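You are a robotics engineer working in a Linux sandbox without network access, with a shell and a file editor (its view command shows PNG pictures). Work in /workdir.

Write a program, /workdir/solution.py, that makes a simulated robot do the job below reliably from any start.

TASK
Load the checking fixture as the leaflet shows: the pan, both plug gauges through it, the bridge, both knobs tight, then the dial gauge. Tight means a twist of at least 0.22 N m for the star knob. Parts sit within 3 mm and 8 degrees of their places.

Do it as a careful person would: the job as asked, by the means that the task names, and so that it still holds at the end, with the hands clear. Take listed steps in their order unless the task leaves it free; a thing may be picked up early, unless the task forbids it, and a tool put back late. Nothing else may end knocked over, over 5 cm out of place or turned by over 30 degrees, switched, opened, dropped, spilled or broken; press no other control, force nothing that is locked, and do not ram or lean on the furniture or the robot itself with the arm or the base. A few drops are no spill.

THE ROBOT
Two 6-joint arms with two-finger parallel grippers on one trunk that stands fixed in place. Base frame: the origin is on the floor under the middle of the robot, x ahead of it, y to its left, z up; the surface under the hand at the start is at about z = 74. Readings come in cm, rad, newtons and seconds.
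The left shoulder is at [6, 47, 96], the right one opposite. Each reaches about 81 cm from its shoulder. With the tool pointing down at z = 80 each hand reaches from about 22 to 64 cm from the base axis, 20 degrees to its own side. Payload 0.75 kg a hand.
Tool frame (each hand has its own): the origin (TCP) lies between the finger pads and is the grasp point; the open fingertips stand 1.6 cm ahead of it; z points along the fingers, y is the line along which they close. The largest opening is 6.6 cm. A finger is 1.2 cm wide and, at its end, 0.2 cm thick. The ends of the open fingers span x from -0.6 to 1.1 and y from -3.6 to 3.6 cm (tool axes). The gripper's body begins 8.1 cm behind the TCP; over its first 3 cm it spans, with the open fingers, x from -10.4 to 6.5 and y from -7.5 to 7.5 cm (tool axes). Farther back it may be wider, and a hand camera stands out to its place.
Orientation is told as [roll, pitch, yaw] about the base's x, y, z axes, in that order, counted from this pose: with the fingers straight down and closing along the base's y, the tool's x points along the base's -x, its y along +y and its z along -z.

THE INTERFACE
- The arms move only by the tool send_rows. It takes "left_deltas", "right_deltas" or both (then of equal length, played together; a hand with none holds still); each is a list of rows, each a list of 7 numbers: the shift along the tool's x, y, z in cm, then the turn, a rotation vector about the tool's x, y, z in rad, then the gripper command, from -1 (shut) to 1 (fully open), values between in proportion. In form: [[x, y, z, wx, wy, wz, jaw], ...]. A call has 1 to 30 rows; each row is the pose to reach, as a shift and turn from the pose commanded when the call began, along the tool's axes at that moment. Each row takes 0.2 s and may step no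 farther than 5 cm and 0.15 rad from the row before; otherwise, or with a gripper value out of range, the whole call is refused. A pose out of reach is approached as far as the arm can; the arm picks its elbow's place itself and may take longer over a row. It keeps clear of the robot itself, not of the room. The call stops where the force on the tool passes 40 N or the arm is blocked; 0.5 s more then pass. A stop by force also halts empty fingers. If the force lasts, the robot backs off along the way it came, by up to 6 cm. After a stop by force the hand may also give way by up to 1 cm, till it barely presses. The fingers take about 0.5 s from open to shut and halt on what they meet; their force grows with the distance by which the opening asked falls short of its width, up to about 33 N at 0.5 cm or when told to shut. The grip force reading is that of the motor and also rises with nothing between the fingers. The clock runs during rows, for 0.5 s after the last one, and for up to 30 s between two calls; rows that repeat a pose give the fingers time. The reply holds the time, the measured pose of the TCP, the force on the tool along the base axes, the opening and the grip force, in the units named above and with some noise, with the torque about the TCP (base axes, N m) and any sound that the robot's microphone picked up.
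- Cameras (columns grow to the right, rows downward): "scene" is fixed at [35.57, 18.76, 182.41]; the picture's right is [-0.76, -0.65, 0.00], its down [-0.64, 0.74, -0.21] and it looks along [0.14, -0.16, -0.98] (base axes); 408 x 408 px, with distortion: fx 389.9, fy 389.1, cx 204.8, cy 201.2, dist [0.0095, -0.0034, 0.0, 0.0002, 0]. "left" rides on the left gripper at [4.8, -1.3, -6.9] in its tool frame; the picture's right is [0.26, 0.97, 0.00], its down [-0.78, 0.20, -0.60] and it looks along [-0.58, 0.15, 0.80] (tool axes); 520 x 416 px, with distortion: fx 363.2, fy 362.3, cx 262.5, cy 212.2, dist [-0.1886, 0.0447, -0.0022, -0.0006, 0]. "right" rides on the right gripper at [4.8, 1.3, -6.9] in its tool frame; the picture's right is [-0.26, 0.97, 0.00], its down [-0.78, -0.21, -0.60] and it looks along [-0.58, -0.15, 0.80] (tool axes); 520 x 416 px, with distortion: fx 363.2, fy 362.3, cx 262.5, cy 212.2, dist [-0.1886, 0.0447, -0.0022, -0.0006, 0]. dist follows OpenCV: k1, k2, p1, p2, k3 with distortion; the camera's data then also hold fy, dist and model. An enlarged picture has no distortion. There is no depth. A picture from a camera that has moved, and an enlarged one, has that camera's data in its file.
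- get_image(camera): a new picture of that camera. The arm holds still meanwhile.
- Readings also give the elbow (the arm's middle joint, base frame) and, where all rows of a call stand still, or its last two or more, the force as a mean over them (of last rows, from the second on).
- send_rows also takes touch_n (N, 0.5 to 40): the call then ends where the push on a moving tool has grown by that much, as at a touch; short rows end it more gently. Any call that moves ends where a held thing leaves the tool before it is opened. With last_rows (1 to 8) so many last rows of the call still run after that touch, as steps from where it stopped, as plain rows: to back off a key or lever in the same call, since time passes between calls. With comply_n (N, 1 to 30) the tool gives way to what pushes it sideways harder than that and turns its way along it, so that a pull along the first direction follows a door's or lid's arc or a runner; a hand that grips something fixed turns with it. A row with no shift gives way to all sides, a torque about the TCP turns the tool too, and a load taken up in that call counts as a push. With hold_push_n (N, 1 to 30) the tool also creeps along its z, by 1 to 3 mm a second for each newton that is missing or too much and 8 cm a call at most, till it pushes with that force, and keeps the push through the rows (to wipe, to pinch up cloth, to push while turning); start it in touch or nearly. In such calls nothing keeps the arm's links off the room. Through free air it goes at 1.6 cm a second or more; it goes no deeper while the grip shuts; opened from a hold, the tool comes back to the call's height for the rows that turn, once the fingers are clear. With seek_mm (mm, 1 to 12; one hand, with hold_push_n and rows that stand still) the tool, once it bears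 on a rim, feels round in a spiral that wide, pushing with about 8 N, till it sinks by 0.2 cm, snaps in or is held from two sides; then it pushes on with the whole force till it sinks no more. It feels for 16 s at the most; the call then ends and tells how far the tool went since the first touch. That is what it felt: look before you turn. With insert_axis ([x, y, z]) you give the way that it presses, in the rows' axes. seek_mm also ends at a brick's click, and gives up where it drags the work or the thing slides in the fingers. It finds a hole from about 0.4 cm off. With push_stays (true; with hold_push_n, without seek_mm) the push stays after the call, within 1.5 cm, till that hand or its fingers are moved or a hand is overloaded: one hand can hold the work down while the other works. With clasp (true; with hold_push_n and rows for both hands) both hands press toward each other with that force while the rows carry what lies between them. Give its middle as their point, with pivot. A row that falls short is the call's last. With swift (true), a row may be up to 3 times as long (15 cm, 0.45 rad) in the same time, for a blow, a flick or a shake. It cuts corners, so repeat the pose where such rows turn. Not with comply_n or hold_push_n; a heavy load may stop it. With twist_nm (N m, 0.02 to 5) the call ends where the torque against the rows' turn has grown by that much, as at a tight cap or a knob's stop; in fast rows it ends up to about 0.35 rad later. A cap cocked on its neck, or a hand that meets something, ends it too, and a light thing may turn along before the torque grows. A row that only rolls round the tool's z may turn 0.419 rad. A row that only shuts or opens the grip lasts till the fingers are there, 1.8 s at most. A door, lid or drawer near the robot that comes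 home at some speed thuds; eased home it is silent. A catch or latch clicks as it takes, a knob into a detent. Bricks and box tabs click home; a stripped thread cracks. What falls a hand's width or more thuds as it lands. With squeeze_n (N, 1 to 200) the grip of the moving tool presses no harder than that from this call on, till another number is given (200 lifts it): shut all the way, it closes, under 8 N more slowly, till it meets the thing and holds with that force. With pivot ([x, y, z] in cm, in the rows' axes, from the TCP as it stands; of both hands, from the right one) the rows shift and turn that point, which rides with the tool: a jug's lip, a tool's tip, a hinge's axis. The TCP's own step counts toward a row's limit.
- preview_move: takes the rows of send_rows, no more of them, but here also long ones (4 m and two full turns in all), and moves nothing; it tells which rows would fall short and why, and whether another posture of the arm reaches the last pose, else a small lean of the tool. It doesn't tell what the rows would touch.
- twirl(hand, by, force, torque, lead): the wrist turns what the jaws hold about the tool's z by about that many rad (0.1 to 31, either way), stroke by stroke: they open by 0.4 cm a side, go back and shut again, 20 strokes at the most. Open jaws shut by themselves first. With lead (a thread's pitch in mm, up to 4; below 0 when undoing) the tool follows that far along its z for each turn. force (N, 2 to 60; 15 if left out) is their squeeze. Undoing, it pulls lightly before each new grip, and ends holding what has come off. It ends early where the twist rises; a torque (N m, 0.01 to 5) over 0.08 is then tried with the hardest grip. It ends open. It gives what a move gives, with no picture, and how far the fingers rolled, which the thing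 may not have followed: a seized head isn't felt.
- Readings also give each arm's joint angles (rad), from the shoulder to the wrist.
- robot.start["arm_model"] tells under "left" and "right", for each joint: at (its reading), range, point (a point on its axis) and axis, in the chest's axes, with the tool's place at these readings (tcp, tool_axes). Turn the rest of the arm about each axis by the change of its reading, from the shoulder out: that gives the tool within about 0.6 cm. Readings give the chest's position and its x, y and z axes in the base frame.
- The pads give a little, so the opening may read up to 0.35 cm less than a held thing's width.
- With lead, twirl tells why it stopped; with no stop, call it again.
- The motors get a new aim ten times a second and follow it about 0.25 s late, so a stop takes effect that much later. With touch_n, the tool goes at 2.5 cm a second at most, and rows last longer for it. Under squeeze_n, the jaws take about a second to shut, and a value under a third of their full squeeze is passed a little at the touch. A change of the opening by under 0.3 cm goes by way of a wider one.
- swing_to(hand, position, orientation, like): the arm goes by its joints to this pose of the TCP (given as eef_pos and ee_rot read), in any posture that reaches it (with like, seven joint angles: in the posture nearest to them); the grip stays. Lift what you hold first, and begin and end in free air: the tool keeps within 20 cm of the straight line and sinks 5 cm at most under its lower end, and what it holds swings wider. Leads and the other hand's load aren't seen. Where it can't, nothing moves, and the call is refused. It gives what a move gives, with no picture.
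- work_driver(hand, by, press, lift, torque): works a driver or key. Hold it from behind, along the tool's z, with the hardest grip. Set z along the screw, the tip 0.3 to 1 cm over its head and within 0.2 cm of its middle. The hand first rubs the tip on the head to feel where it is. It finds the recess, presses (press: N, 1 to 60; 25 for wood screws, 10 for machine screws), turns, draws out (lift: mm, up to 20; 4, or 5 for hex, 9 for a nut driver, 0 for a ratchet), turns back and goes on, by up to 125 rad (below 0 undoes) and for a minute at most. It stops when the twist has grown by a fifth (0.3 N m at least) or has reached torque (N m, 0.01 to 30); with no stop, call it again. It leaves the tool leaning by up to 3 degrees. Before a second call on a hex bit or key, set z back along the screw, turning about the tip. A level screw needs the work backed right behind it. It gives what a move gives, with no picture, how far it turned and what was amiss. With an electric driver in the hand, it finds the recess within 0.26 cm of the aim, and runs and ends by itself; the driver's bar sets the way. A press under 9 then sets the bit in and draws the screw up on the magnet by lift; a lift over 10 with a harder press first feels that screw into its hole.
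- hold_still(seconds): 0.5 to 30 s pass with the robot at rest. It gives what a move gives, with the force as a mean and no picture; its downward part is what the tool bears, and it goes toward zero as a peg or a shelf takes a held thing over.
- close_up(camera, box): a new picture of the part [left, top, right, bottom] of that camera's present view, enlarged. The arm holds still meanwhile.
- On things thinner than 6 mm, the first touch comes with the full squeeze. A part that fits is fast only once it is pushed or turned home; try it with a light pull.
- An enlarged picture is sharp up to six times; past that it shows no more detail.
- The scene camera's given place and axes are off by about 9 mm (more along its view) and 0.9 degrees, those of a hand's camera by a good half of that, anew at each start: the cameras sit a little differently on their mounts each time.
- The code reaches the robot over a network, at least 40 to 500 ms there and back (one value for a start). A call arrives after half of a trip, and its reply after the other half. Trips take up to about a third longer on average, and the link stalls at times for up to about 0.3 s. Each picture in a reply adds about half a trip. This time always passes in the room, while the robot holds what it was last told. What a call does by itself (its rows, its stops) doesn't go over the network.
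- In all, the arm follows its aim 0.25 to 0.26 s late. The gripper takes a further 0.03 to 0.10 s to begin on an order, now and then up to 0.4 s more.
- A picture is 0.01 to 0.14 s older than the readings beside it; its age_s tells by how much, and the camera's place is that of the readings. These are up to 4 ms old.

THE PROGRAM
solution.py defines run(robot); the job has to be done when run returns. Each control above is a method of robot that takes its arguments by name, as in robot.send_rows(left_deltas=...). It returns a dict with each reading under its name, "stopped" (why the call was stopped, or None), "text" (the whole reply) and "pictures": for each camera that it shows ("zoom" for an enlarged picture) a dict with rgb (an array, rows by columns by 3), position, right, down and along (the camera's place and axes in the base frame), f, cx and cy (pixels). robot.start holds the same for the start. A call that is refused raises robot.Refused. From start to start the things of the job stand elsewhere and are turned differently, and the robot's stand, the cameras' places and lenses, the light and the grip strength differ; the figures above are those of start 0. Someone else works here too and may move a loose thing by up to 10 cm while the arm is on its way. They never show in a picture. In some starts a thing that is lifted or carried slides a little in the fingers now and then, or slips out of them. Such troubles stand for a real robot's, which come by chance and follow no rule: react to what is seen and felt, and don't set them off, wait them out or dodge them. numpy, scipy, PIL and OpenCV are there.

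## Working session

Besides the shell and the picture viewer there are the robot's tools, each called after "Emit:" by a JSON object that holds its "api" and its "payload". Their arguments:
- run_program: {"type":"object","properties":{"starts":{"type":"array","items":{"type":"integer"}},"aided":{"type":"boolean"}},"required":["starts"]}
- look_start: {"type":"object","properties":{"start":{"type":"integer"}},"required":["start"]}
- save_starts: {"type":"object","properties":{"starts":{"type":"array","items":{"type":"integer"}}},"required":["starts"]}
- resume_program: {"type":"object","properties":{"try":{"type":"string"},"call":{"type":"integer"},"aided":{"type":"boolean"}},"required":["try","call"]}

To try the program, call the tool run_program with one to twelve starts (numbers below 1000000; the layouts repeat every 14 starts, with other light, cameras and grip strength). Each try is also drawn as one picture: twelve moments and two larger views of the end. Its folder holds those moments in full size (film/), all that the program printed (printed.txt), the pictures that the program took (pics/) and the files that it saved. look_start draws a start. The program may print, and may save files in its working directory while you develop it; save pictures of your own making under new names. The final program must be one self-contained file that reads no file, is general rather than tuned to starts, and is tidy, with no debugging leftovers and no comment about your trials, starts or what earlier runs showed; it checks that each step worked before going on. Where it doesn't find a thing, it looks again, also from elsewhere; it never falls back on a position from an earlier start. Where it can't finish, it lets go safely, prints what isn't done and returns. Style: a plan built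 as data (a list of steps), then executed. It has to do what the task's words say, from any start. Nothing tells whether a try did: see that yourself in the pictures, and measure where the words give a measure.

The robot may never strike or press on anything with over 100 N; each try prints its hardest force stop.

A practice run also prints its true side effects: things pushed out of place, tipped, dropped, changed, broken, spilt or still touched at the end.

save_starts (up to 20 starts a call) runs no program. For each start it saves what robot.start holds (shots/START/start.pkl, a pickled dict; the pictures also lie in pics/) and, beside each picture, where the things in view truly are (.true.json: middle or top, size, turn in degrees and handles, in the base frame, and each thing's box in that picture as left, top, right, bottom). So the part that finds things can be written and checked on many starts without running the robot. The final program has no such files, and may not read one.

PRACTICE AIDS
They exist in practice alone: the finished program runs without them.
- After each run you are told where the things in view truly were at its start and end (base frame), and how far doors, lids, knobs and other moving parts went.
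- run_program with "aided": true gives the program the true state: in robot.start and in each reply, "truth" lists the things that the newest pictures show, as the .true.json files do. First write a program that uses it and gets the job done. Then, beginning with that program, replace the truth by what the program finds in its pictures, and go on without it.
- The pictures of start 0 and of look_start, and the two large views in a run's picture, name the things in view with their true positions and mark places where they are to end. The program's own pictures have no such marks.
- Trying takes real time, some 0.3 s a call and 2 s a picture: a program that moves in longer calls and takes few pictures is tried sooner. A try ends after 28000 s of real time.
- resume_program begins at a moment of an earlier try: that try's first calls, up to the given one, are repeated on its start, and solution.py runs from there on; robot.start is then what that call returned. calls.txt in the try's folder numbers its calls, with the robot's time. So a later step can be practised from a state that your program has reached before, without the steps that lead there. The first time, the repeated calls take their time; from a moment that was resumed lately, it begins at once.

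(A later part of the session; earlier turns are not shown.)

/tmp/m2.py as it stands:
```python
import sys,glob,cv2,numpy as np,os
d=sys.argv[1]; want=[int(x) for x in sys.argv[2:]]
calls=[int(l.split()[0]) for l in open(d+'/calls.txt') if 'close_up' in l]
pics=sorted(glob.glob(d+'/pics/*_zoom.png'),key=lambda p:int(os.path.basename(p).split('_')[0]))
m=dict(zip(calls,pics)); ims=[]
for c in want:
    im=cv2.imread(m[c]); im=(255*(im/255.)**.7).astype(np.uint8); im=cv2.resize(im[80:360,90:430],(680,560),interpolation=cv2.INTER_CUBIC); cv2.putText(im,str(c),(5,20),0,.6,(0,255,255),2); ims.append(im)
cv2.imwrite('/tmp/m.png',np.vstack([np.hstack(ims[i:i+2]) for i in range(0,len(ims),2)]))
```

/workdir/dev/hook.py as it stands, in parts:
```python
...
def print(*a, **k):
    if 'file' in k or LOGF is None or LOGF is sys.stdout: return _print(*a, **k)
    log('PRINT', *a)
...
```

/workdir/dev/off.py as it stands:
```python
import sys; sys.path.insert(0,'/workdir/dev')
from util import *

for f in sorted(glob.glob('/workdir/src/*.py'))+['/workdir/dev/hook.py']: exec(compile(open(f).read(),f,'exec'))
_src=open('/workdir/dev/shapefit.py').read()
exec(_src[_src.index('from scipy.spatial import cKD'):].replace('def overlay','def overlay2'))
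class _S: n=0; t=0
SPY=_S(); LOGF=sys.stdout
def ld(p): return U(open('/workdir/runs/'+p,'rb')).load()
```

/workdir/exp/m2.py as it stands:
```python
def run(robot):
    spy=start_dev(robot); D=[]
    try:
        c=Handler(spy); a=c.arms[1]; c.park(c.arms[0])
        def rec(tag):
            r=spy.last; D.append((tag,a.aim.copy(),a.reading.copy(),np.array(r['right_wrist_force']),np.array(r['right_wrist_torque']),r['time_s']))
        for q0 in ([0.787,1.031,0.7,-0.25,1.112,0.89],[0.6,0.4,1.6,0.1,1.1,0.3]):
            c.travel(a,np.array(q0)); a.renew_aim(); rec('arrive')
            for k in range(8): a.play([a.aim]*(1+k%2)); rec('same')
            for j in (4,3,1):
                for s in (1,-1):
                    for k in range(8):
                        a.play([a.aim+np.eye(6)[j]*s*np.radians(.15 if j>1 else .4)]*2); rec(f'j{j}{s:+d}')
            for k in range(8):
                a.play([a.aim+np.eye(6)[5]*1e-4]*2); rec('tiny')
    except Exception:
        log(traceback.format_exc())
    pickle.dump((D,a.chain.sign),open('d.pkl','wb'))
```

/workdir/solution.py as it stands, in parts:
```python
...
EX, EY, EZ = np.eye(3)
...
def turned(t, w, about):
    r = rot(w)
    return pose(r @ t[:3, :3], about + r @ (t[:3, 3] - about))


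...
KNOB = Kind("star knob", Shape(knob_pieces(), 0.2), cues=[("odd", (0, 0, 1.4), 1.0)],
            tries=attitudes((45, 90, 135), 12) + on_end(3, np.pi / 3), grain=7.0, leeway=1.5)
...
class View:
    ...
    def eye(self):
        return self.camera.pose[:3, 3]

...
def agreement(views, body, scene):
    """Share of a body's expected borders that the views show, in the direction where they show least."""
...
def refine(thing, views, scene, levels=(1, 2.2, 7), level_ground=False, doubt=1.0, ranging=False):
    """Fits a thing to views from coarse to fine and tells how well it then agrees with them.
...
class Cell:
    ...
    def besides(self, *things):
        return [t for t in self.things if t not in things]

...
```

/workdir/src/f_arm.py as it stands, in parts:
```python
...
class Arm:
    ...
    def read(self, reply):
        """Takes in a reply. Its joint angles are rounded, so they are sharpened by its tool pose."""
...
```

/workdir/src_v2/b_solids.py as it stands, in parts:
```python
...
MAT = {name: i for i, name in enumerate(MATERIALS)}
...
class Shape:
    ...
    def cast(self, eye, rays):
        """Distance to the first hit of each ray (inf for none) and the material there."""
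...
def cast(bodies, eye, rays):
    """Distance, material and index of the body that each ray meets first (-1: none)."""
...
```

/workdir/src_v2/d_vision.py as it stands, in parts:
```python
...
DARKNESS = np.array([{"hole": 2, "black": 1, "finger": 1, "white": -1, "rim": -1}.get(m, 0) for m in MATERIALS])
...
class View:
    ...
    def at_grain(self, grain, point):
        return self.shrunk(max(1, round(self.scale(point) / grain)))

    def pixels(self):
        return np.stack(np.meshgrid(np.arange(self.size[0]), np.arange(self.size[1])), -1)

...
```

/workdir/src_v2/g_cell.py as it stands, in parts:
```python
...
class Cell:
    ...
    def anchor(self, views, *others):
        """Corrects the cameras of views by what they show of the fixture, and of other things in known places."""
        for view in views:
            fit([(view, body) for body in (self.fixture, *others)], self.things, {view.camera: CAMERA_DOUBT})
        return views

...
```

View /tmp/m.png

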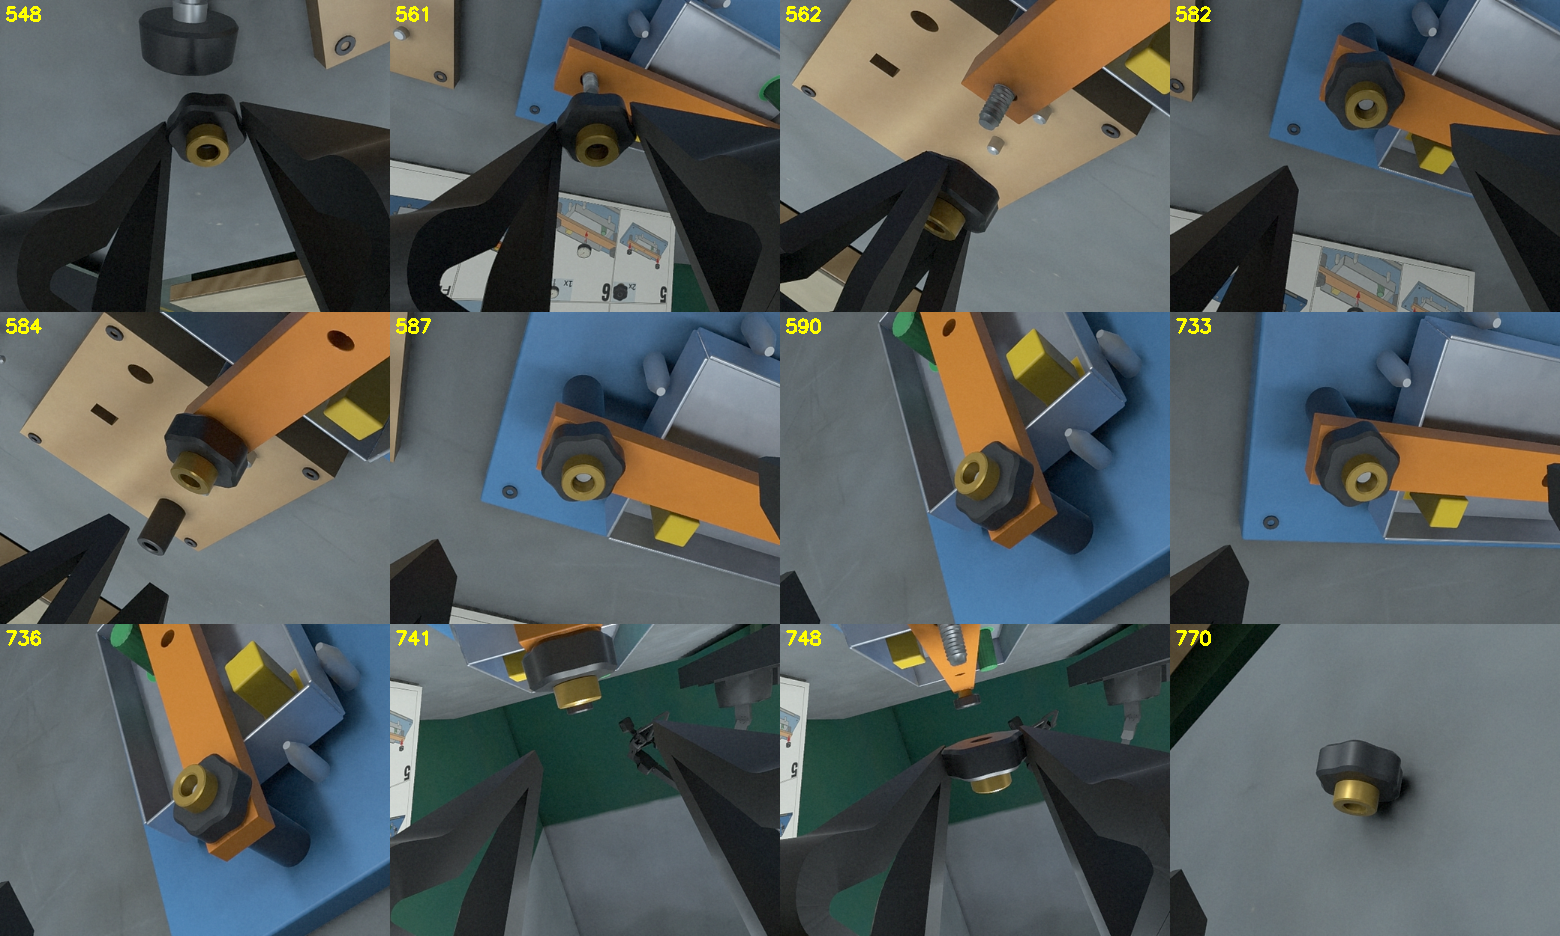

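```bash
cd /workdir && python3 /tmp/m2.py runs/042_start7021 533 536 587 590; python3 - <<'EOF'
import glob,os
d='/workdir/runs/042_start7021'
calls=[int(l.split()[0]) for l in open(d+'/calls.txt') if 'close_up' in l]
pics=sorted(glob.glob(d+'/pics/*_zoom.json'),key=lambda p:int(os.path.basename(p).split('_')[0]))
m=dict(zip(calls,pics)); print(open(m[533]).read())
EOF
grep -h "star k" runs/039_start301/log.txt | cut -c1-200; ls runs/03[5-9]_*/dbg/*_inspect.pkl | wc -l
```

```text
{"position": [33.13, -48.87, 95.92], "right": [-0.0946, 0.8581, 0.5047], "down": [0.8614, -0.1836, 0.4736], "along": [0.499, 0.4795, -0.7218], "f": 855.8, "cx": 263.4, "cy": 431.4, "age_s": 0.015}
[16 12s] find star knob star k [ 43.99 -16.97  75.02] tilt 2.0
[24 12s] find star knob NONE
[83 170s] find star knob star k [ 39.37 -36.82  75.02] tilt 178.6
[83 170s] route star k 1.2 r@s0(44,-17) lean2 a0 o1.8 c0.0 > r@1(27,-1) lean0 a0 o1.8 c0.0 > l@1(27,-1) lean10 a10 o1.8 c0.0 > l@0(51,10) lean10 a10 o1.8 c0.0
[83 170s] route star k 5.5 r@s39(40,-38) lean38 a140 o1.8 c1.6 > r@5(27,-1) lean55 a140 o1.8 c1.1 > l@5(27,0) lean55 a30 o1.8 c0.8 > l@0(51,10) lean30 a30 o1.8 c0.3
[83 170s] route star k 5.1 r@s39(40,-38) lean38 a140 o1.8 c1.6 > r@86(55,-51) lean55 a140 o1.8 c1.0 > r@86(55,-52) lean55 a30 o1.8 c0.5 > r@0(51,-12) lean30 a30 o1.8 c0.3
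[105 218s] route star k 1.2 r@s0(44,-17) lean2 a0 o1.8 c0.0 > r@1(27,-1) lean0 a0 o1.8 c0.0 > l@1(27,-1) lean10 a10 o1.8 c0.0 > l@0(51,10) lean10 a10 o1.8 c0.0
[105 218s] route star k 5.5 r@s39(40,-38) lean38 a140 o1.8 c1.6 > r@5(27,-1) lean55 a140 o1.8 c1.1 > l@5(27,0) lean55 a30 o1.8 c0.8 > l@0(51,10) lean30 a30 o1.8 c0.3
[105 218s] route star k 5.1 r@s39(40,-38) lean38 a140 o1.8 c1.6 > r@86(55,-51) lean55 a140 o1.8 c1.0 > r@86(55,-52) lean55 a30 o1.8 c0.5 > r@0(51,-12) lean30 a30 o1.8 c0.3
[149 296s] route star k 1.2 r@s0(44,-17) lean2 a0 o1.8 c0.0 > r@1(27,-1) lean0 a0 o1.8 c0.0 > l@1(27,-1) lean10 a10 o1.8 c0.0 > l@0(51,10) lean10 a10 o1.8 c0.0
[149 296s] route star k 5.5 r@s39(40,-38) lean38 a140 o1.8 c1.6 > r@5(27,-1) lean55 a140 o1.8 c1.1 > l@5(27,0) lean55 a30 o1.8 c0.8 > l@0(51,10) lean30 a30 o1.8 c0.3
[149 296s] route star k 5.1 r@s39(40,-38) lean38 a140 o1.8 c1.6 > r@86(55,-51) lean55 a140 o1.8 c1.0 > r@86(55,-52) lean55 a30 o1.8 c0.5 > r@0(51,-12) lean30 a30 o1.8 c0.3
[168 347s] route star k 1.2 r@s0(44,-17) lean2 a0 o1.8 c0.0 > r@1(27,-1) lean0 a0 o1.8 c0.0 > l@1(27,-1) lean10 a10 o1.8 c0.0 > l@0(51,10) lean10 a10 o1.8 c0.0
[168 347s] route star k 5.5 r@s39(40,-38) lean38 a140 o1.8 c1.6 > r@5(27,-1) lean55 a140 o1.8 c1.1 > l@5(27,0) lean55 a30 o1.8 c0.8 > l@0(51,10) lean30 a30 o1.8 c0.3
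[168 347s] route star k 5.1 r@s39(40,-38) lean38 a140 o1.8 c1.6 > r@86(55,-51) lean55 a140 o1.8 c1.0 > r@86(55,-52) lean55 a30 o1.8 c0.5 > r@0(51,-12) lean30 a30 o1.8 c0.3
[168 347s] route star k 5.1 r@s39(40,-38) lean38 a140 o1.8 c1.6 > r@86(55,-51) lean55 a140 o1.8 c1.0 > r@86(55,-52) lean55 a30 o1.8 c0.5 > r@0(51,-12) lean30 a30 o1.8 c0.3
[414 781s] route star k 1.2 r@s0(44,-17) lean2 a0 o1.8 c0.0 > r@1(27,-1) lean0 a0 o1.8 c0.0 > l@1(27,-1) lean10 a10 o1.8 c0.0 > l@0(51,10) lean10 a10 o1.8 c0.0
[414 781s] route star k 5.5 r@s39(40,-38) lean38 a140 o1.8 c1.6 > r@5(27,-1) lean55 a140 o1.8 c1.1 > l@5(27,0) lean55 a30 o1.8 c0.8 > l@0(51,10) lean30 a30 o1.8 c0.3
[414 781s] route star k 1.2 r@s0(44,-17) lean2 a0 o1.8 c0.0 > r@1(27,-1) lean0 a0 o1.8 c0.0 > l@1(27,-1) lean10 a10 o1.8 c0.0 > l@0(51,10) lean10 a10 o1.8 c0.0
[421 802s] inspect right star k [ 44.04 -16.95  74.96] tilt 0.7 moved [ 0.06  0.02 -0.06] low -0.04 score 0.41
[421 802s] route star k 1.2 r@s0(44,-17) lean1 a0 o1.8 c0.0 > r@1(27,-1) lean0 a0 o1.8 c0.0 > l@1(27,-1) lean10 a10 o1.8 c0.0 > l@0(51,10) lean10 a10 o1.8 c0.0
[433 822s] gauge S star k [ 44.19 -16.97  79.92] tilt 1.7 score 0.61 change [-0.44 -0.04  0.14]mm [ 0.3  -0.14 -0.72]deg
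[433 822s] picked star knob width 3.24 of 3.3
[433 822s] route star k 1.7 r@1(27,-1) lean1 a1 o1.8 c0.5 > l@1(27,-1) lean10 a10 o1.8 c0.0 > l@0(51,10) lean10 a10 o1.8 c0.0
[437 829s] gauge S star k [27.13 -0.63 78.09] tilt 0.5 score 0.72 change [-0.01 -0.03  0.02]mm [0.11 0.12 0.22]deg
[437 829s] route star k 1.3 r@1(27,-1) lean1 a1 o1.8 c0.1 > l@1(27,-1) lean10 a10 o1.8 c0.0 > l@0(51,10) lean10 a10 o1.8 c0.0
[450 847s] route star k 0.0 l@s0(27,-1) lean10 a10 o1.8 c0.0 > l@0(51,10) lean10 a10 o1.8 c0.0
[450 847s] route star k 5.5 r@s39(40,-38) lean38 a140 o1.8 c1.6 > r@30(33,1) lean55 a140 o1.2 c1.1 > l@30(33,2) lean55 a30 o1.8 c0.7 > l@0(51,10) lean30 a30 o1.8 c0.3
[450 847s] route star k 0.0 l@s0(27,-1) lean10 a10 o1.8 c0.0 > l@0(51,10) lean10 a10 o1.8 c0.0
[457 871s] inspect left star k [26.98 -0.88 74.92] tilt 0.1 moved [-0.04 -0.08  0.06] low -0.07 score 0.54
[457 871s] route star k 0.0 l@s0(27,-1) lean10 a10 o1.8 c0.0 > l@0(51,10) lean10 a10 o1.8 c0.0
[469 890s] gauge S star k [27.2  -1.01 79.59] tilt 1.3 score 0.69 change [-0.2   0.08 -0.19]mm [-0.09  0.13 -0.42]deg
[469 890s] picked star knob width 3.28 of 3.3
[469 890s] route star k 0.5 l@0(51,10) lean10 a10 o1.8 c0.5
[476 903s] gauge W star k [50.84  9.94 86.36] tilt 0.1 score 0.73 change [ 0.61 -0.08 -0.57]mm [-0.16  0.67 -0.69]deg
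[476 903s] route star k 0.1 l@0(51,10) lean11 a11 o1.8 c0.1
[481 908s] gauge W star k [51.21  9.6  84.82] tilt 0.4 score 0.71 change [-0.14 -0.09 -0.03]mm [0.15 0.16 0.05]deg
[494 923s] located star k [51.1   9.78 82.87] tilt 0.1 in fixture [ 0.02 10.6   7.88] moved [ 0.01  0.03 -0.12] score 0.36
[555 1048s] route star k 5.1 r@s39(40,-38) lean38 a140 o1.8 c1.6 > r@86(55,-51) lean55 a140 o1.8 c1.0 > r@86(55,-52) lean55 a30 o1.8 c0.5 > r@0(51,-12) lean30 a30 o1.8 c0.3
[563 1070s] inspect right star k [ 39.37 -36.8   74.94] tilt 178.2 moved [ 0.    0.01 -0.08] low -0.09 score 0.52
[563 1070s] route star k 5.4 r@s7(39,-37) lean38 a140 o1.8 c1.9 > r@86(55,-51) lean55 a140 o1.8 c1.0 > r@86(55,-52) lean55 a30 o1.8 c0.5 > r@0(51,-12) lean30 a30 o1.8 c0.3
[576 1104s] gauge S star k [ 39.07 -36.87  79.65] tilt 176.6 score 0.56 change [-0.1  -0.08 -0.39]mm [ 8.91 -1.92 -6.08]deg
[576 1104s] picked star knob width 3.24 of 3.3
[576 1104s] route star k 3.7 r@110(55,-50) lean55 a140 o1.8 c1.2 > r@110(55,-52) lean55 a30 o1.8 c0.5 > r@0(51,-12) lean30 a30 o1.8 c0.3
[580 1113s] gauge S star k [ 54.7  -50.36  78.03] tilt 87.6 score 0.48 change [-0.17 -0.11 -0.05]mm [-0.81  1.62 -0.33]deg
[580 1113s] route star k 3.3 r@110(55,-50) lean57 a142 o1.8 c0.8 > r@110(55,-52) lean55 a30 o1.8 c0.5 > r@0(51,-12) lean30 a30 o1.8 c0.3
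[592 1132s] route star k 0.8 r@s0(55,-52) lean55 a30 o1.8 c0.6 > r@0(51,-12) lean30 a30 o1.8 c0.3
[598 1144s] inspect right star k [ 55.17 -50.88  75.67] tilt 90.7 moved [ 0.17 -0.05  0.03] low 0.01 score 0.53
[598 1144s] route star k 1.0 r@s0(55,-52) lean51 a40 o1.8 c0.4 > r@0(50,-11) lean40 a40 o1.8 c0.5
[611 1165s] gauge S star k [ 54.72 -50.87  79.75] tilt 90.5 score 0.57 change [-0.24 -0.11  0.24]mm [ 0.55  0.73 -0.29]deg
[611 1165s] picked star knob width 3.2 of 3.3
[611 1165s] route star k 0.7 r@0(51,-12) lean40 a40 o1.8 c0.7
[619 1186s] gauge W star k [ 51.08 -11.34  87.43] tilt 1.2 score 0.59 change [ 0.01  0.09 -0.18]mm [ 1.89  0.58 -0.59]deg
[619 1186s] route star k 0.3 r@0(51,-12) lean39 a39 o1.8 c0.3
[625 1193s] gauge W star k [ 51.08 -11.31  84.7 ] tilt 1.0 score 0.59 change [-0.05 -0.09  0.11]mm [ 0.36  0.46 -0.18]deg
[638 1208s] located star k [ 51.03 -11.42  82.85] tilt 0.5 in fixture [ -0.   -10.6    7.86] moved [ 0.02  0.01 -0.04] score 0.58
503
```

View /tmp/m.png

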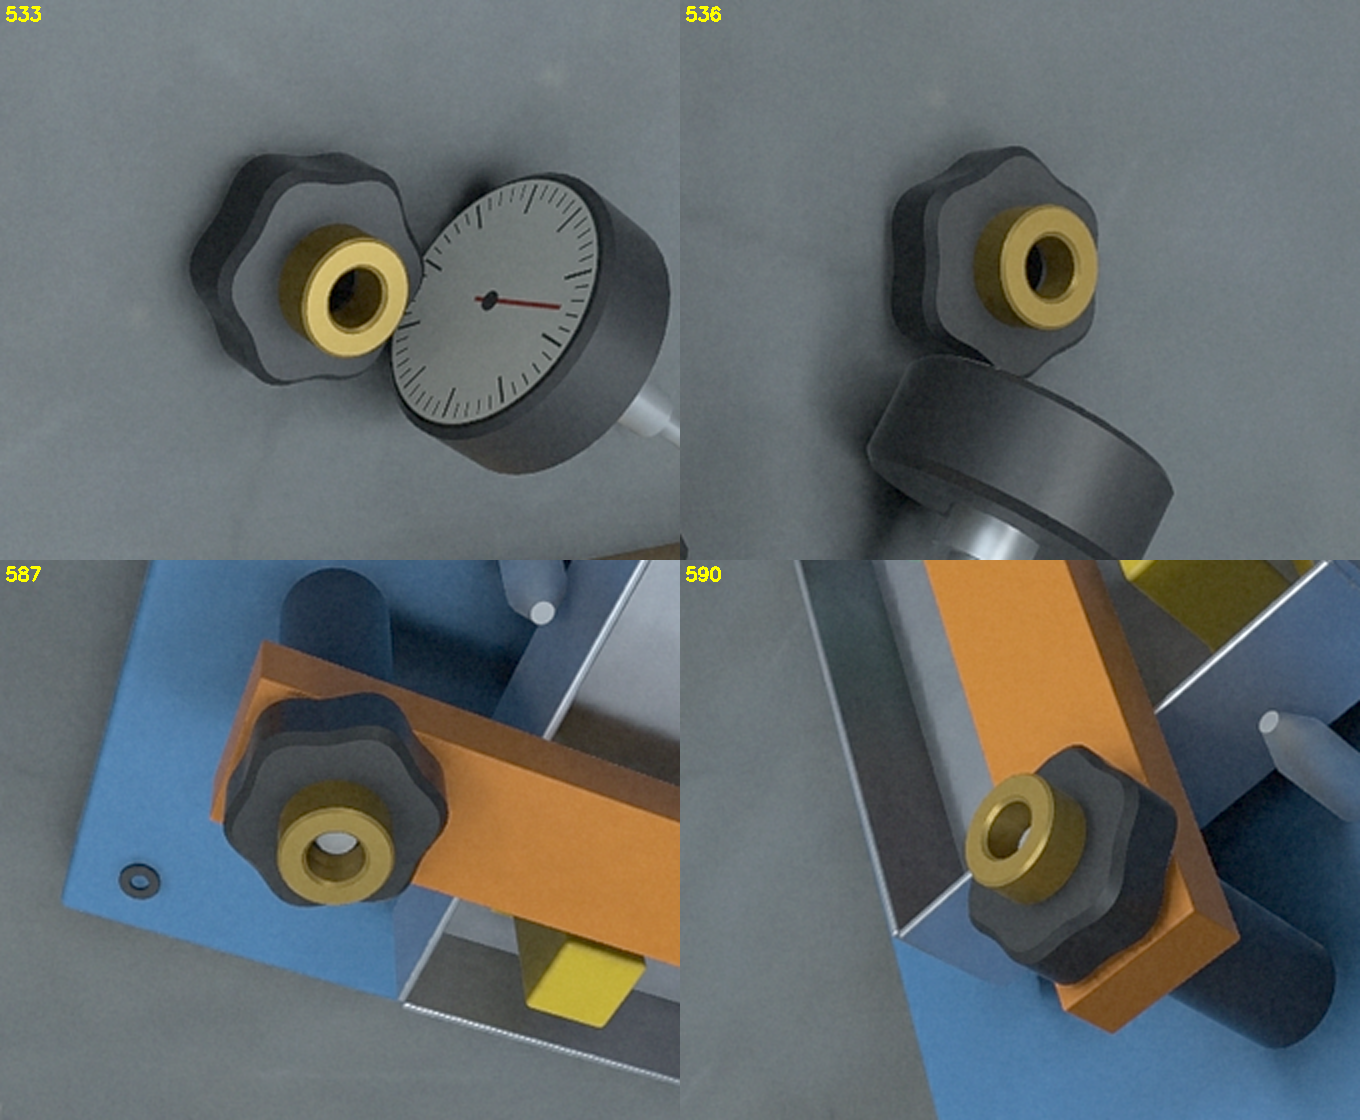

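```bash
cd /workdir && md5sum solution.py && diff -r src src_v2 && export OMP_NUM_THREADS=1 && cat > /tmp/t.py <<'EOF'
exec(open('/workdir/dev/off.py').read())
def log(*a): pass
FLIP=turned(np.eye(4),np.pi*EX,1.39*EZ)
half=int(sys.argv[1]); rows=[]
for f in sorted(glob.glob('/workdir/runs/03[5-9]_*/dbg/*_inspect.pkl'))[half::2]:
    c,L,a=ld(f.split('runs/')[1]); part=a[1]
    if part.kind is not KNOB: continue
    views=L[-2:]; scene=c.besides(part)
    s=refine(part,views,scene); good=part.local; tilt=np.degrees(np.arccos(good[2,2]))
    part.local=good@FLIP; s_flip=agreement(views,part,scene)
    s_wrong=refine(part,views,scene); part.local=part.local@FLIP; s_back=agreement(views,part,scene)
    print(f[14:26],f[31:35],f'tilt {tilt:4.0f} right {s:.2f} flipped {s_flip:.2f} | wrong {s_wrong:.2f} back {s_back:.2f}',flush=True)
EOF
time (python3 /tmp/t.py 0 > /tmp/o0.txt & python3 /tmp/t.py 1 > /tmp/o1.txt; wait); cat /tmp/o0.txt /tmp/o1.txt > /tmp/o.txt; wc -l /tmp/o.txt; echo "closest to a wrong flip"; awk '{print $6-$8, $0}' /tmp/o.txt | sort -g | head -8; echo "least gain in putting right"; awk '{print $13-$11, $0}' /tmp/o.txt | sort -g | head -12; echo "highest wrong"; sort -k11,11gr /tmp/o.txt | head -8
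```

```text
0832328be811ae362a52b5af069acfa3  solution.py
145 /tmp/o.txt
closest to a wrong flip
0.08 035_start245 0458 tilt  178 right 0.53 flipped 0.45 | wrong 0.58 back 0.42
0.09 035_start245 0594 tilt  178 right 0.53 flipped 0.44 | wrong 0.53 back 0.40
0.11 039_start301 0563 tilt  178 right 0.52 flipped 0.41 | wrong 0.48 back 0.36
0.15 037_start259 0564 tilt  178 right 0.52 flipped 0.37 | wrong 0.45 back 0.39
0.2 035_start240 0624 tilt   86 right 0.49 flipped 0.29 | wrong 0.33 back 0.35
0.26 039_start310 0622 tilt   87 right 0.52 flipped 0.26 | wrong 0.33 back 0.47
0.27 036_start256 0352 tilt   90 right 0.52 flipped 0.25 | wrong 0.45 back 0.47
0.27 037_start259 0597 tilt   90 right 0.61 flipped 0.34 | wrong 0.44 back 0.47
least gain in putting right
-0.16 035_start245 0458 tilt  178 right 0.53 flipped 0.45 | wrong 0.58 back 0.42
-0.13 035_start245 0594 tilt  178 right 0.53 flipped 0.44 | wrong 0.53 back 0.40
-0.12 039_start301 0563 tilt  178 right 0.52 flipped 0.41 | wrong 0.48 back 0.36
-0.06 037_start259 0564 tilt  178 right 0.52 flipped 0.37 | wrong 0.45 back 0.39
-0.03 035_start242 0462 tilt    0 right 0.70 flipped 0.15 | wrong 0.36 back 0.33
-0.02 036_start252 0322 tilt    0 right 0.61 flipped 0.14 | wrong 0.15 back 0.13
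0 037_start268 0373 tilt   90 right 0.57 flipped 0.26 | wrong 0.22 back 0.22
0.01 035_start236 0375 tilt    1 right 0.53 flipped 0.20 | wrong 0.12 back 0.13
0.01 035_start246 0342 tilt    0 right 0.53 flipped 0.21 | wrong 0.17 back 0.18
0.02 035_start240 0624 tilt   86 right 0.49 flipped 0.29 | wrong 0.33 back 0.35
0.02 035_start245 0628 tilt   90 right 0.63 flipped 0.35 | wrong 0.44 back 0.46
0.02 036_start250 0388 tilt    0 right 0.56 flipped 0.18 | wrong 0.13 back 0.15
highest wrong
035_start245 0458 tilt  178 right 0.53 flipped 0.45 | wrong 0.58 back 0.42
035_start245 0594 tilt  178 right 0.53 flipped 0.44 | wrong 0.53 back 0.40
039_start301 0563 tilt  178 right 0.52 flipped 0.41 | wrong 0.48 back 0.36
036_start256 0352 tilt   90 right 0.52 flipped 0.25 | wrong 0.45 back 0.47
037_start259 0564 tilt  178 right 0.52 flipped 0.37 | wrong 0.45 back 0.39
035_start245 0628 tilt   90 right 0.63 flipped 0.35 | wrong 0.44 back 0.46
037_start259 0597 tilt   90 right 0.61 flipped 0.34 | wrong 0.44 back 0.47
035_start242 0347 tilt   87 right 0.66 flipped 0.25 | wrong 0.42 back 0.45
real	0m55.992s
user	1m47.702s
sys	0m1.245s
```

```bash
cd /workdir && export OMP_NUM_THREADS=1 && cat > /tmp/t.py <<'EOF'
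exec(open('/workdir/dev/off.py').read())
def log(*a): pass
def stray_brass(views, body, scene):
    shown = []
    for view in views:
        view = view.at_grain(8.0, body.middle)
        rays, brass = view.rays(view.pixels()).reshape(-1, 3), view.like[MAT["brass"]].ravel() > 0.5
        dark = DARKNESS[cast([body], view.eye, rays)[1]] > 0
        shown += list(brass[dark][cast([body] + scene + view.arms, view.eye, rays[dark])[2] == 0])
    return sum(shown) / (len(shown) + 30)
FLIP=turned(np.eye(4),np.pi*EX,1.39*EZ)
half=int(sys.argv[1]); rows=[]
fs=[f for n in ('inspect','locate','check_unmoved','wayleft') for f in sorted(glob.glob(f'/workdir/runs/03[5-9]_*/dbg/*_{n}.pkl'))]
for f in fs[half::2]:
    c,L,a=ld(f.split('runs/')[1]); what=f[36:-4]
    part=a[0] if what=='locate' else c.seated[a[1]] if what=='wayleft' else a[1]
    if part.kind is not KNOB: continue
    views=L[-1:] if what=='check_unmoved' else L[-len(a[2]):] if what=='locate' else L[-2:]; scene=c.besides(part)
    if what=='locate': c.anchor(views)
    s=refine(part,views,scene,levels=(1,2.2,7) if what=='inspect' else (2.2,7)); good=part.local; tilt=np.degrees(np.arccos(min(1,good[2,2])))
    t0=time.time(); b=stray_brass(views,part,scene); t0=time.time()-t0
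    w=bw=0
    if tilt>45:
        part.local=good@FLIP; w=refine(part,views,scene); bw=stray_brass(views,part,scene)
    print(f[14:26],f[31:35],what,f'tilt {tilt:4.0f} right {s:.2f} {b:.3f} wrong {w:.2f} {bw:.3f} ms {t0*1e3:.0f}',flush=True)
EOF
time (python3 /tmp/t.py 0 > /tmp/o0.txt & python3 /tmp/t.py 1 > /tmp/o1.txt; wait); cat /tmp/o0.txt /tmp/o1.txt > /tmp/o.txt; wc -l /tmp/o.txt; echo "most stray brass when right"; sort -k8,8gr /tmp/o.txt | head -14; echo "wrong with a score over .3"; awk '$10>0.3' /tmp/o.txt | sort -k11,11g | head -40
```

```text
540 /tmp/o.txt
most stray brass when right
037_start268 0367 check_unmoved tilt   14 right 0.01 0.968 wrong 0.00 0.000 ms 18
035_start239 0461 check_unmoved tilt    1 right 0.00 0.793 wrong 0.00 0.000 ms 8
037_start260 0295 inspect tilt    1 right 0.51 0.176 wrong 0.00 0.000 ms 13
037_start265 0346 inspect tilt    1 right 0.50 0.174 wrong 0.00 0.000 ms 15
038_start281 0552 inspect tilt    0 right 0.54 0.172 wrong 0.00 0.000 ms 21
037_start267 0543 inspect tilt    0 right 0.57 0.170 wrong 0.00 0.000 ms 14
035_start246 0303 inspect tilt    1 right 0.52 0.163 wrong 0.00 0.000 ms 14
035_start239 0488 inspect tilt    1 right 0.52 0.157 wrong 0.00 0.000 ms 15
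038_start293 0332 inspect tilt    1 right 0.54 0.156 wrong 0.00 0.000 ms 14
035_start237 0330 inspect tilt    1 right 0.50 0.150 wrong 0.00 0.000 ms 14
039_start313 0692 inspect tilt    1 right 0.54 0.150 wrong 0.00 0.000 ms 15
039_start301 0567 check_unmoved tilt  177 right 0.58 0.140 wrong 0.69 0.320 ms 5
038_start279 0308 inspect tilt    1 right 0.52 0.139 wrong 0.00 0.000 ms 12
037_start259 0568 check_unmoved tilt  178 right 0.56 0.138 wrong 0.67 0.332 ms 5
wrong with a score over .3
035_start240 0628 check_unmoved tilt   89 right 0.55 0.024 wrong 0.35 0.000 ms 8
035_start242 0351 check_unmoved tilt   90 right 0.78 0.000 wrong 0.47 0.000 ms 8
035_start245 0632 check_unmoved tilt   91 right 0.60 0.013 wrong 0.39 0.000 ms 8
036_start254 0641 check_unmoved tilt   89 right 0.68 0.024 wrong 0.45 0.000 ms 6
037_start259 0601 check_unmoved tilt   90 right 0.55 0.017 wrong 0.40 0.000 ms 10
037_start268 0417 check_unmoved tilt   90 right 0.76 0.000 wrong 0.46 0.000 ms 9
038_start282 0594 check_unmoved tilt   89 right 0.67 0.000 wrong 0.43 0.000 ms 7
036_start256 0356 check_unmoved tilt   88 right 0.53 0.037 wrong 0.36 0.004 ms 7
036_start257 0522 inspect tilt   45 right 0.59 0.009 wrong 0.31 0.011 ms 15
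035_start242 0077 check_unmoved tilt   46 right 0.70 0.010 wrong 0.46 0.015 ms 5
039_start310 0626 check_unmoved tilt   91 right 0.59 0.025 wrong 0.32 0.016 ms 11
039_start310 0622 inspect tilt   87 right 0.52 0.014 wrong 0.33 0.017 ms 19
035_start242 0347 inspect tilt   87 right 0.66 0.016 wrong 0.42 0.018 ms 12
039_start313 0467 inspect tilt   45 right 0.58 0.017 wrong 0.32 0.022 ms 15
037_start271 0475 inspect tilt   45 right 0.59 0.018 wrong 0.35 0.023 ms 14
035_start242 0072 inspect tilt   45 right 0.66 0.006 wrong 0.38 0.024 ms 19
038_start282 0590 inspect tilt   90 right 0.59 0.024 wrong 0.34 0.025 ms 17
039_start301 0602 check_unmoved tilt   89 right 0.58 0.038 wrong 0.34 0.029 ms 7
036_start256 0075 inspect tilt   45 right 0.61 0.014 wrong 0.37 0.031 ms 14
035_start240 0624 inspect tilt   86 right 0.49 0.009 wrong 0.33 0.032 ms 13
039_start303 0425 inspect tilt   45 right 0.57 0.030 wrong 0.33 0.038 ms 13
036_start254 0637 inspect tilt   91 right 0.66 0.026 wrong 0.33 0.040 ms 14
036_start247 0416 inspect tilt   45 right 0.56 0.035 wrong 0.34 0.042 ms 13
037_start261 0444 inspect tilt   45 right 0.53 0.033 wrong 0.34 0.043 ms 13
039_start301 0598 inspect tilt   91 right 0.65 0.021 wrong 0.41 0.050 ms 13
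036_start256 0079 check_unmoved tilt   47 right 0.55 0.031 wrong 0.34 0.070 ms 7
037_start268 0413 inspect tilt   90 right 0.53 0.065 wrong 0.31 0.169 ms 12
036_start254 0603 inspect tilt   90 right 0.58 0.095 wrong 0.32 0.205 ms 14
038_start282 0558 inspect tilt   90 right 0.58 0.108 wrong 0.32 0.222 ms 14
038_start282 0562 check_unmoved tilt   91 right 0.54 0.112 wrong 0.31 0.237 ms 7
037_start259 0597 inspect tilt   90 right 0.61 0.108 wrong 0.44 0.250 ms 12
035_start245 0628 inspect tilt   90 right 0.63 0.110 wrong 0.44 0.257 ms 13
036_start256 0352 inspect tilt   90 right 0.52 0.114 wrong 0.45 0.264 ms 13
039_start301 0563 inspect tilt  178 right 0.52 0.089 wrong 0.48 0.304 ms 27
035_start245 0594 inspect tilt  178 right 0.53 0.099 wrong 0.53 0.308 ms 12
037_start259 0564 inspect tilt  178 right 0.52 0.097 wrong 0.45 0.311 ms 13
035_start245 0598 check_unmoved tilt  177 right 0.53 0.103 wrong 0.60 0.317 ms 7
039_start301 0567 check_unmoved tilt  177 right 0.58 0.140 wrong 0.69 0.320 ms 5
035_start245 0458 inspect tilt  178 right 0.53 0.117 wrong 0.58 0.332 ms 15
037_start259 0568 check_unmoved tilt  178 right 0.56 0.138 wrong 0.67 0.332 ms 5
real	2m38.696s
user	4m57.640s
sys	0m2.298s
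```

```bash
cd /workdir && export OMP_NUM_THREADS=1 && cp /tmp/o.txt /tmp/o_first.txt && python3 - <<'EOF'
s=open('/tmp/t.py').read()
s=s.replace('view.at_grain(8.0','view.at_grain(15.0').replace('view.like[MAT["brass"]]','view.like[MAT["yellow"]]').replace('DARKNESS[cast([body], view.eye, rays)[1]] > 0','cast([body], view.eye, rays)[1] == MAT["black"]')
open('/tmp/t.py','w').write(s)
EOF
time (python3 /tmp/t.py 0 > /tmp/o0.txt & python3 /tmp/t.py 1 > /tmp/o1.txt; wait); cat /tmp/o0.txt /tmp/o1.txt > /tmp/o.txt; wc -l /tmp/o.txt; echo "most stray brass when right"; sort -k8,8gr /tmp/o.txt | head -12; echo "wrong with a score over .41"; awk '$10>0.41' /tmp/o.txt | sort -k11,11g | head -40
```

```text
540 /tmp/o.txt
most stray brass when right
036_start254 0603 inspect tilt   90 right 0.58 0.011 wrong 0.32 0.130 ms 24
035_start240 0582 inspect tilt   90 right 0.55 0.010 wrong 0.29 0.094 ms 25
038_start282 0558 inspect tilt   90 right 0.58 0.009 wrong 0.32 0.133 ms 24
039_start310 0587 inspect tilt   90 right 0.58 0.009 wrong 0.29 0.098 ms 25
035_start242 0347 inspect tilt   87 right 0.66 0.008 wrong 0.42 0.006 ms 18
035_start245 0628 inspect tilt   90 right 0.63 0.008 wrong 0.44 0.169 ms 17
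037_start259 0597 inspect tilt   90 right 0.61 0.006 wrong 0.44 0.169 ms 19
039_start310 0622 inspect tilt   87 right 0.52 0.006 wrong 0.33 0.007 ms 31
035_start240 0586 check_unmoved tilt   91 right 0.58 0.005 wrong 0.27 0.164 ms 13
036_start254 0637 inspect tilt   91 right 0.66 0.005 wrong 0.33 0.018 ms 22
037_start259 0568 check_unmoved tilt  178 right 0.56 0.005 wrong 0.67 0.254 ms 13
038_start282 0562 check_unmoved tilt   91 right 0.54 0.005 wrong 0.31 0.140 ms 14
wrong with a score over .41
035_start242 0077 check_unmoved tilt   46 right 0.70 0.000 wrong 0.46 0.000 ms 14
035_start242 0351 check_unmoved tilt   90 right 0.78 0.000 wrong 0.47 0.000 ms 11
036_start254 0641 check_unmoved tilt   89 right 0.68 0.000 wrong 0.45 0.000 ms 16
037_start268 0417 check_unmoved tilt   90 right 0.76 0.000 wrong 0.46 0.000 ms 13
038_start282 0594 check_unmoved tilt   89 right 0.67 0.000 wrong 0.43 0.000 ms 10
035_start242 0347 inspect tilt   87 right 0.66 0.008 wrong 0.42 0.006 ms 18
039_start301 0567 check_unmoved tilt  177 right 0.58 0.000 wrong 0.69 0.097 ms 12
035_start245 0598 check_unmoved tilt  177 right 0.53 0.000 wrong 0.60 0.117 ms 13
039_start301 0563 inspect tilt  178 right 0.52 0.000 wrong 0.48 0.149 ms 30
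035_start245 0628 inspect tilt   90 right 0.63 0.008 wrong 0.44 0.169 ms 17
037_start259 0597 inspect tilt   90 right 0.61 0.006 wrong 0.44 0.169 ms 19
036_start256 0352 inspect tilt   90 right 0.52 0.004 wrong 0.45 0.173 ms 23
037_start259 0564 inspect tilt  178 right 0.52 0.000 wrong 0.45 0.214 ms 23
035_start245 0594 inspect tilt  178 right 0.53 0.002 wrong 0.53 0.218 ms 22
035_start245 0458 inspect tilt  178 right 0.53 0.004 wrong 0.58 0.234 ms 23
037_start259 0568 check_unmoved tilt  178 right 0.56 0.005 wrong 0.67 0.254 ms 13
real	2m36.572s
user	5m3.552s
sys	0m2.469s
```

```bash
cd /workdir; md5sum solution.py final_v2.py; ls src; diff -r src src_v2 && echo same; wc -l src/*; cat src/e_find.py
```

```text
0832328be811ae362a52b5af069acfa3  solution.py
0832328be811ae362a52b5af069acfa3  final_v2.py
a_base.py
b_solids.py
c_things.py
d_vision.py
e_find.py
f_arm.py
g_cell.py
h_plan.py
i_work.py
j_job.py
same
   139 src/a_base.py
   178 src/b_solids.py
   171 src/c_things.py
   206 src/d_vision.py
   170 src/e_find.py
   285 src/f_arm.py
   270 src/g_cell.py
   204 src/h_plan.py
   354 src/i_work.py
   354 src/j_job.py
  2331 total


# ---------------------------------------------------------------- finding things
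SEEN, SURE = 0.3, 0.52      # agreement that counts as a sighting, and as one past doubt
LIKELY = (SEEN + SURE) / 2
# the ways that a flat part may lean where it is propped on something
LEANS = [np.eye(4)] + [pose(rot(turn * side)) for turn in (0.25 * EX, 0.45 * EY) for side in SIDES]


class Thing(Body):
    def __init__(self, kind, local=None):
        super().__init__(kind.shape, local)
        self.kind = kind


def best_of(scored):
    return max(scored, key=lambda entry: entry[0])


def overlaps(body, others, depth):
    """Whether a body reaches deeper than that into others, or through a thin wall of theirs."""
    spokes = apply(body.pose, body.shape.points[::3]) - body.middle
    through = cast(others, body.middle, unit(spokes))[0] < np.linalg.norm(spokes, axis=1) - 3 * depth
    return through.mean() > 0.05 or room_between([body], others, 0.0) < -depth


def sink(body, eye, supports, floor):
    """Moves a body along the line of sight to its lowest place above a floor that is clear of the supports."""
    way = unit(body.middle - eye)
    body.local = shifted(body.local, way * (floor - body.lowest) / way[2])
    for _ in range(45):
        if not overlaps(body, supports, 0.1):
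            break
        body.local = shifted(body.local, way * 0.2 / way[2])


def judge(thing, views, scene):
    """How well a thing agrees with views, once it is put right if it was mixed up end for end or hole for hole."""
    fitted = thing.local
    found = [(agreement(views, thing, scene), fitted)]
    for mixup in thing.kind.mixups:
        thing.local = fitted @ mixup
        found.append((agreement(views, thing, scene) - 0.02, thing.local))
    score, thing.local = best_of(found)
    return score


def refine(thing, views, scene, levels=(1, 2.2, 7), level_ground=False, doubt=1.0, ranging=False):
    """Fits a thing to views from coarse to fine and tells how well it then agrees with them.

    One view alone leaves its distance as it is, unless ranging has that told by its size.
    Less doubt holds it nearer to where it was thought to be."""
    cameras = {v.camera: v.camera.local for v in views if len(views) > 1}
    for level in levels:
        middle = thing.middle
        if level_ground:
            handle, slack = Body(None, pose(p=middle)), (3, 3, 1e-3, 1e-4, 1e-4, 0.2)
        else:
            handle = Body(None, pose(frame(middle - views[0].eye, EX + 0.3 * EY), middle))
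            slack = (1, 1, 1 if len(views) > 1 or ranging else 0.05, 0.3, 0.3, 0.3)
        thing.attach(handle)
        slack = np.multiply(slack, doubt)
        free = {handle: slack} | dict.fromkeys(cameras, (0.03, 0.03, 0.03, 0.001, 0.001, 0.001))
        fit([(v.at_grain(thing.kind.grain * level, middle), thing) for v in views], scene,
            free if level == levels[-1] else {handle: slack}, (5, 3))
        thing.attach(None)
    score = judge(thing, views, scene)
    for camera, local in cameras.items():
        camera.local = local
    return score


def search(kind, views, scene, uv, anchor, propped=False):
    """The score and the likeliest pose of a thing whose anchor point shows near a pixel of the first view.

    A flat thing is taken to lie on the table, unless it is to be propped on others."""
    view, thing, on_table = views[0], Thing(kind), kind.flat and not propped
    coarse, ray = view.at_grain(kind.grain, view.on_level(uv, TABLE)), view.rays([uv])
    supports = [b for b in scene if b.kind.flat and b.kind is not LEAFLET and not on_table]
    ground = max(TABLE, view.eye[2] + ray[0, 2] * cast(supports, view.eye, ray)[0][0]) + propped
    tried = []
    for attitude in [turn @ lean for turn in kind.tries for lean in LEANS] if propped else kind.tries:
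        thing.local = attitude
        arm = apply(attitude, anchor)
        spot = view.on_level(uv, ground + arm[2] - thing.lowest)
        thing.local = shifted(attitude, spot - arm)
        shift, score = slide(coarse, [thing], [], int(np.ceil(kind.leeway * coarse.scale(spot))), 120)
        tried.append((score, shifted(attitude, coarse.on_level(coarse.project(spot) + shift, spot[2]) - arm)))
    fitted, floors = [], [TABLE] + [ground - 1] * int(ground > TABLE + 5)
    for (_, thing.local), floor in product(sorted(tried, key=lambda t: -t[0])[:12], floors):
        sink(thing, view.eye, supports, floor)
        score = refine(thing, views, scene, level_ground=on_table, ranging=propped)
        if len(views) == 1 and not (propped and thing.lowest > TABLE):
            sink(thing, view.eye, supports, floor)
            score = agreement(views, thing, scene)
        fitted.append((score, thing.local))
        if len(fitted) >= 4 * len(floors) and not 0.15 < best_of(fitted)[0] < SURE:
            break
    return best_of(fitted)


def is_new(thing, view, scene):
    """Whether a sighting is of a thing of its own, and not of a known one or of a piece of one that looks like it."""
    rays = unit(apply(thing.pose, 0.8 * thing.shape.points + 0.2 * thing.shape.centre) - view.eye)
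    own, behind = cast([thing], view.eye, rays)[1], cast(scene, view.eye, rays)[1]
    alike = (own == behind) & (own != MAT["steel"]) & (own != MAT["table"])
    return alike.mean() < 0.35 and room_between([thing], [b for b in scene if b.kind is not LEAFLET], 0.0) > -0.6


def register(view, place, leeway):
    """Fits a view's camera, and within a leeway the fixture's place.

    Returns their agreement, the fixture and the camera's pose."""
    camera, given, found = view.camera, view.camera.local, []
    coarse = view.at_grain(FIXTURE.grain, place[:3, 3])
    (u, v), _ = slide(coarse, [Thing(FIXTURE, place)], [], 8)
    for levels in ((1, 2, 4, 20), (2, 4, 20), (4, 20)):
        fixture, camera.local = Thing(FIXTURE, place), given @ pose(rot(np.array([v, -u, 0]) / coarse.f))
        free = {camera: (1, 1, 2, 0.016, 0.016, 0.016), fixture: (leeway, leeway, 1e-3, 1e-4, 1e-4, leeway / 15)}
        for level in levels:
            fit([(view.at_grain(FIXTURE.grain * level, fixture.middle), fixture)], [], free, (4, 3, 3))
        found.append((judge(fixture, [view], []), fixture, camera.pose))
    camera.local = given
    return best_of(found)


def cue_map(view, cue):
    """How much each pixel looks like a cue: a paint, print on paper, or anything odd on a plain ground."""
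    if cue in PAINT:
        return view.like[MAT[cue]]
    edges = np.hypot(cv2.Sobel(view.light, -1, 1, 0), cv2.Sobel(view.light, -1, 0, 1)) / 4
    edges = np.clip(edges - 2 * np.median(edges), 0, 0.3) / 0.3
    width = int(5 * view.scale(view.on_level(view.size / 2, TABLE))) | 1
    ground = cv2.morphologyEx(cv2.GaussianBlur(view.light, (0, 0), 2), cv2.MORPH_CLOSE, np.ones((width, width)))
    if cue == "print":
        return edges * step_up(ground, np.median(view.light) + 0.2, 0.1) * (np.abs(view.chroma).max(2) < 0.25)
    return (edges + np.clip(ground - view.light - 0.15, 0, 0.6) / 0.6) / 2


def unexplained(view, scene, cue):
    """Where a view may show a loose thing: over the table, and not where known bodies account for the cue."""
    small, scene = view.at_grain(3.0, view.on_level(view.size / 2, TABLE)), scene + view.arms
    uv = small.pixels()
    rays = small.rays(uv)
    _, material, which = (x.reshape(uv.shape[:2]) for x in cast(scene, small.eye, rays.reshape(-1, 3)))
    ground = np.array([getattr(b, "kind", None) in (FIXTURE, RACK, PAN, BRIDGE) for b in scene] + [True])
    blocked = ~ground[which] | ndimage.maximum_filter(which >= len(scene) - len(view.arms), 9)
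    if cue in PAINT:
        blocked |= material == MAT[cue]
    else:
        key = material + 20 * which
        blocked |= (DARKNESS[material] > 0) | (ndimage.maximum_filter(key, 2) != ndimage.minimum_filter(key, 2))
    blocked = ndimage.maximum_filter(blocked, 3)
    x, y, _ = np.moveaxis(small.on_level(uv, TABLE), -1, 0)
    middle = next((b.pose[1, 3] for b in scene if getattr(b, "kind", None) is FIXTURE), 0.0)
    blocked |= (rays[..., 2] > -0.2) | (np.abs(y - middle) > BENCH_HALF - 4)
    blocked |= (x < 15) | (x > (140 if cue == "print" else 85))
    return cv2.resize(np.float32(~blocked), tuple(int(n) for n in view.size))


def clues(view, scene, cue, size, most):
    """The pixels where a cue is strongest, best first."""
    radius = size * view.scale(view.on_level(view.size / 2, TABLE))
    by = max(1, int(radius / 3))
    strength = np.float32(cue_map(view, cue) * unexplained(view, scene, cue))
    strength = cv2.GaussianBlur(cv2.blur(strength, (by, by))[by // 2::by, by // 2::by], (0, 0), radius / by,
                                borderType=cv2.BORDER_CONSTANT)
    v, u = np.nonzero((strength == ndimage.maximum_filter(strength, 7)) & (strength > 0.03))
    order = np.argsort(-strength[v, u])[:most]
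    return np.column_stack([u, v])[order] * by + by // 2
```

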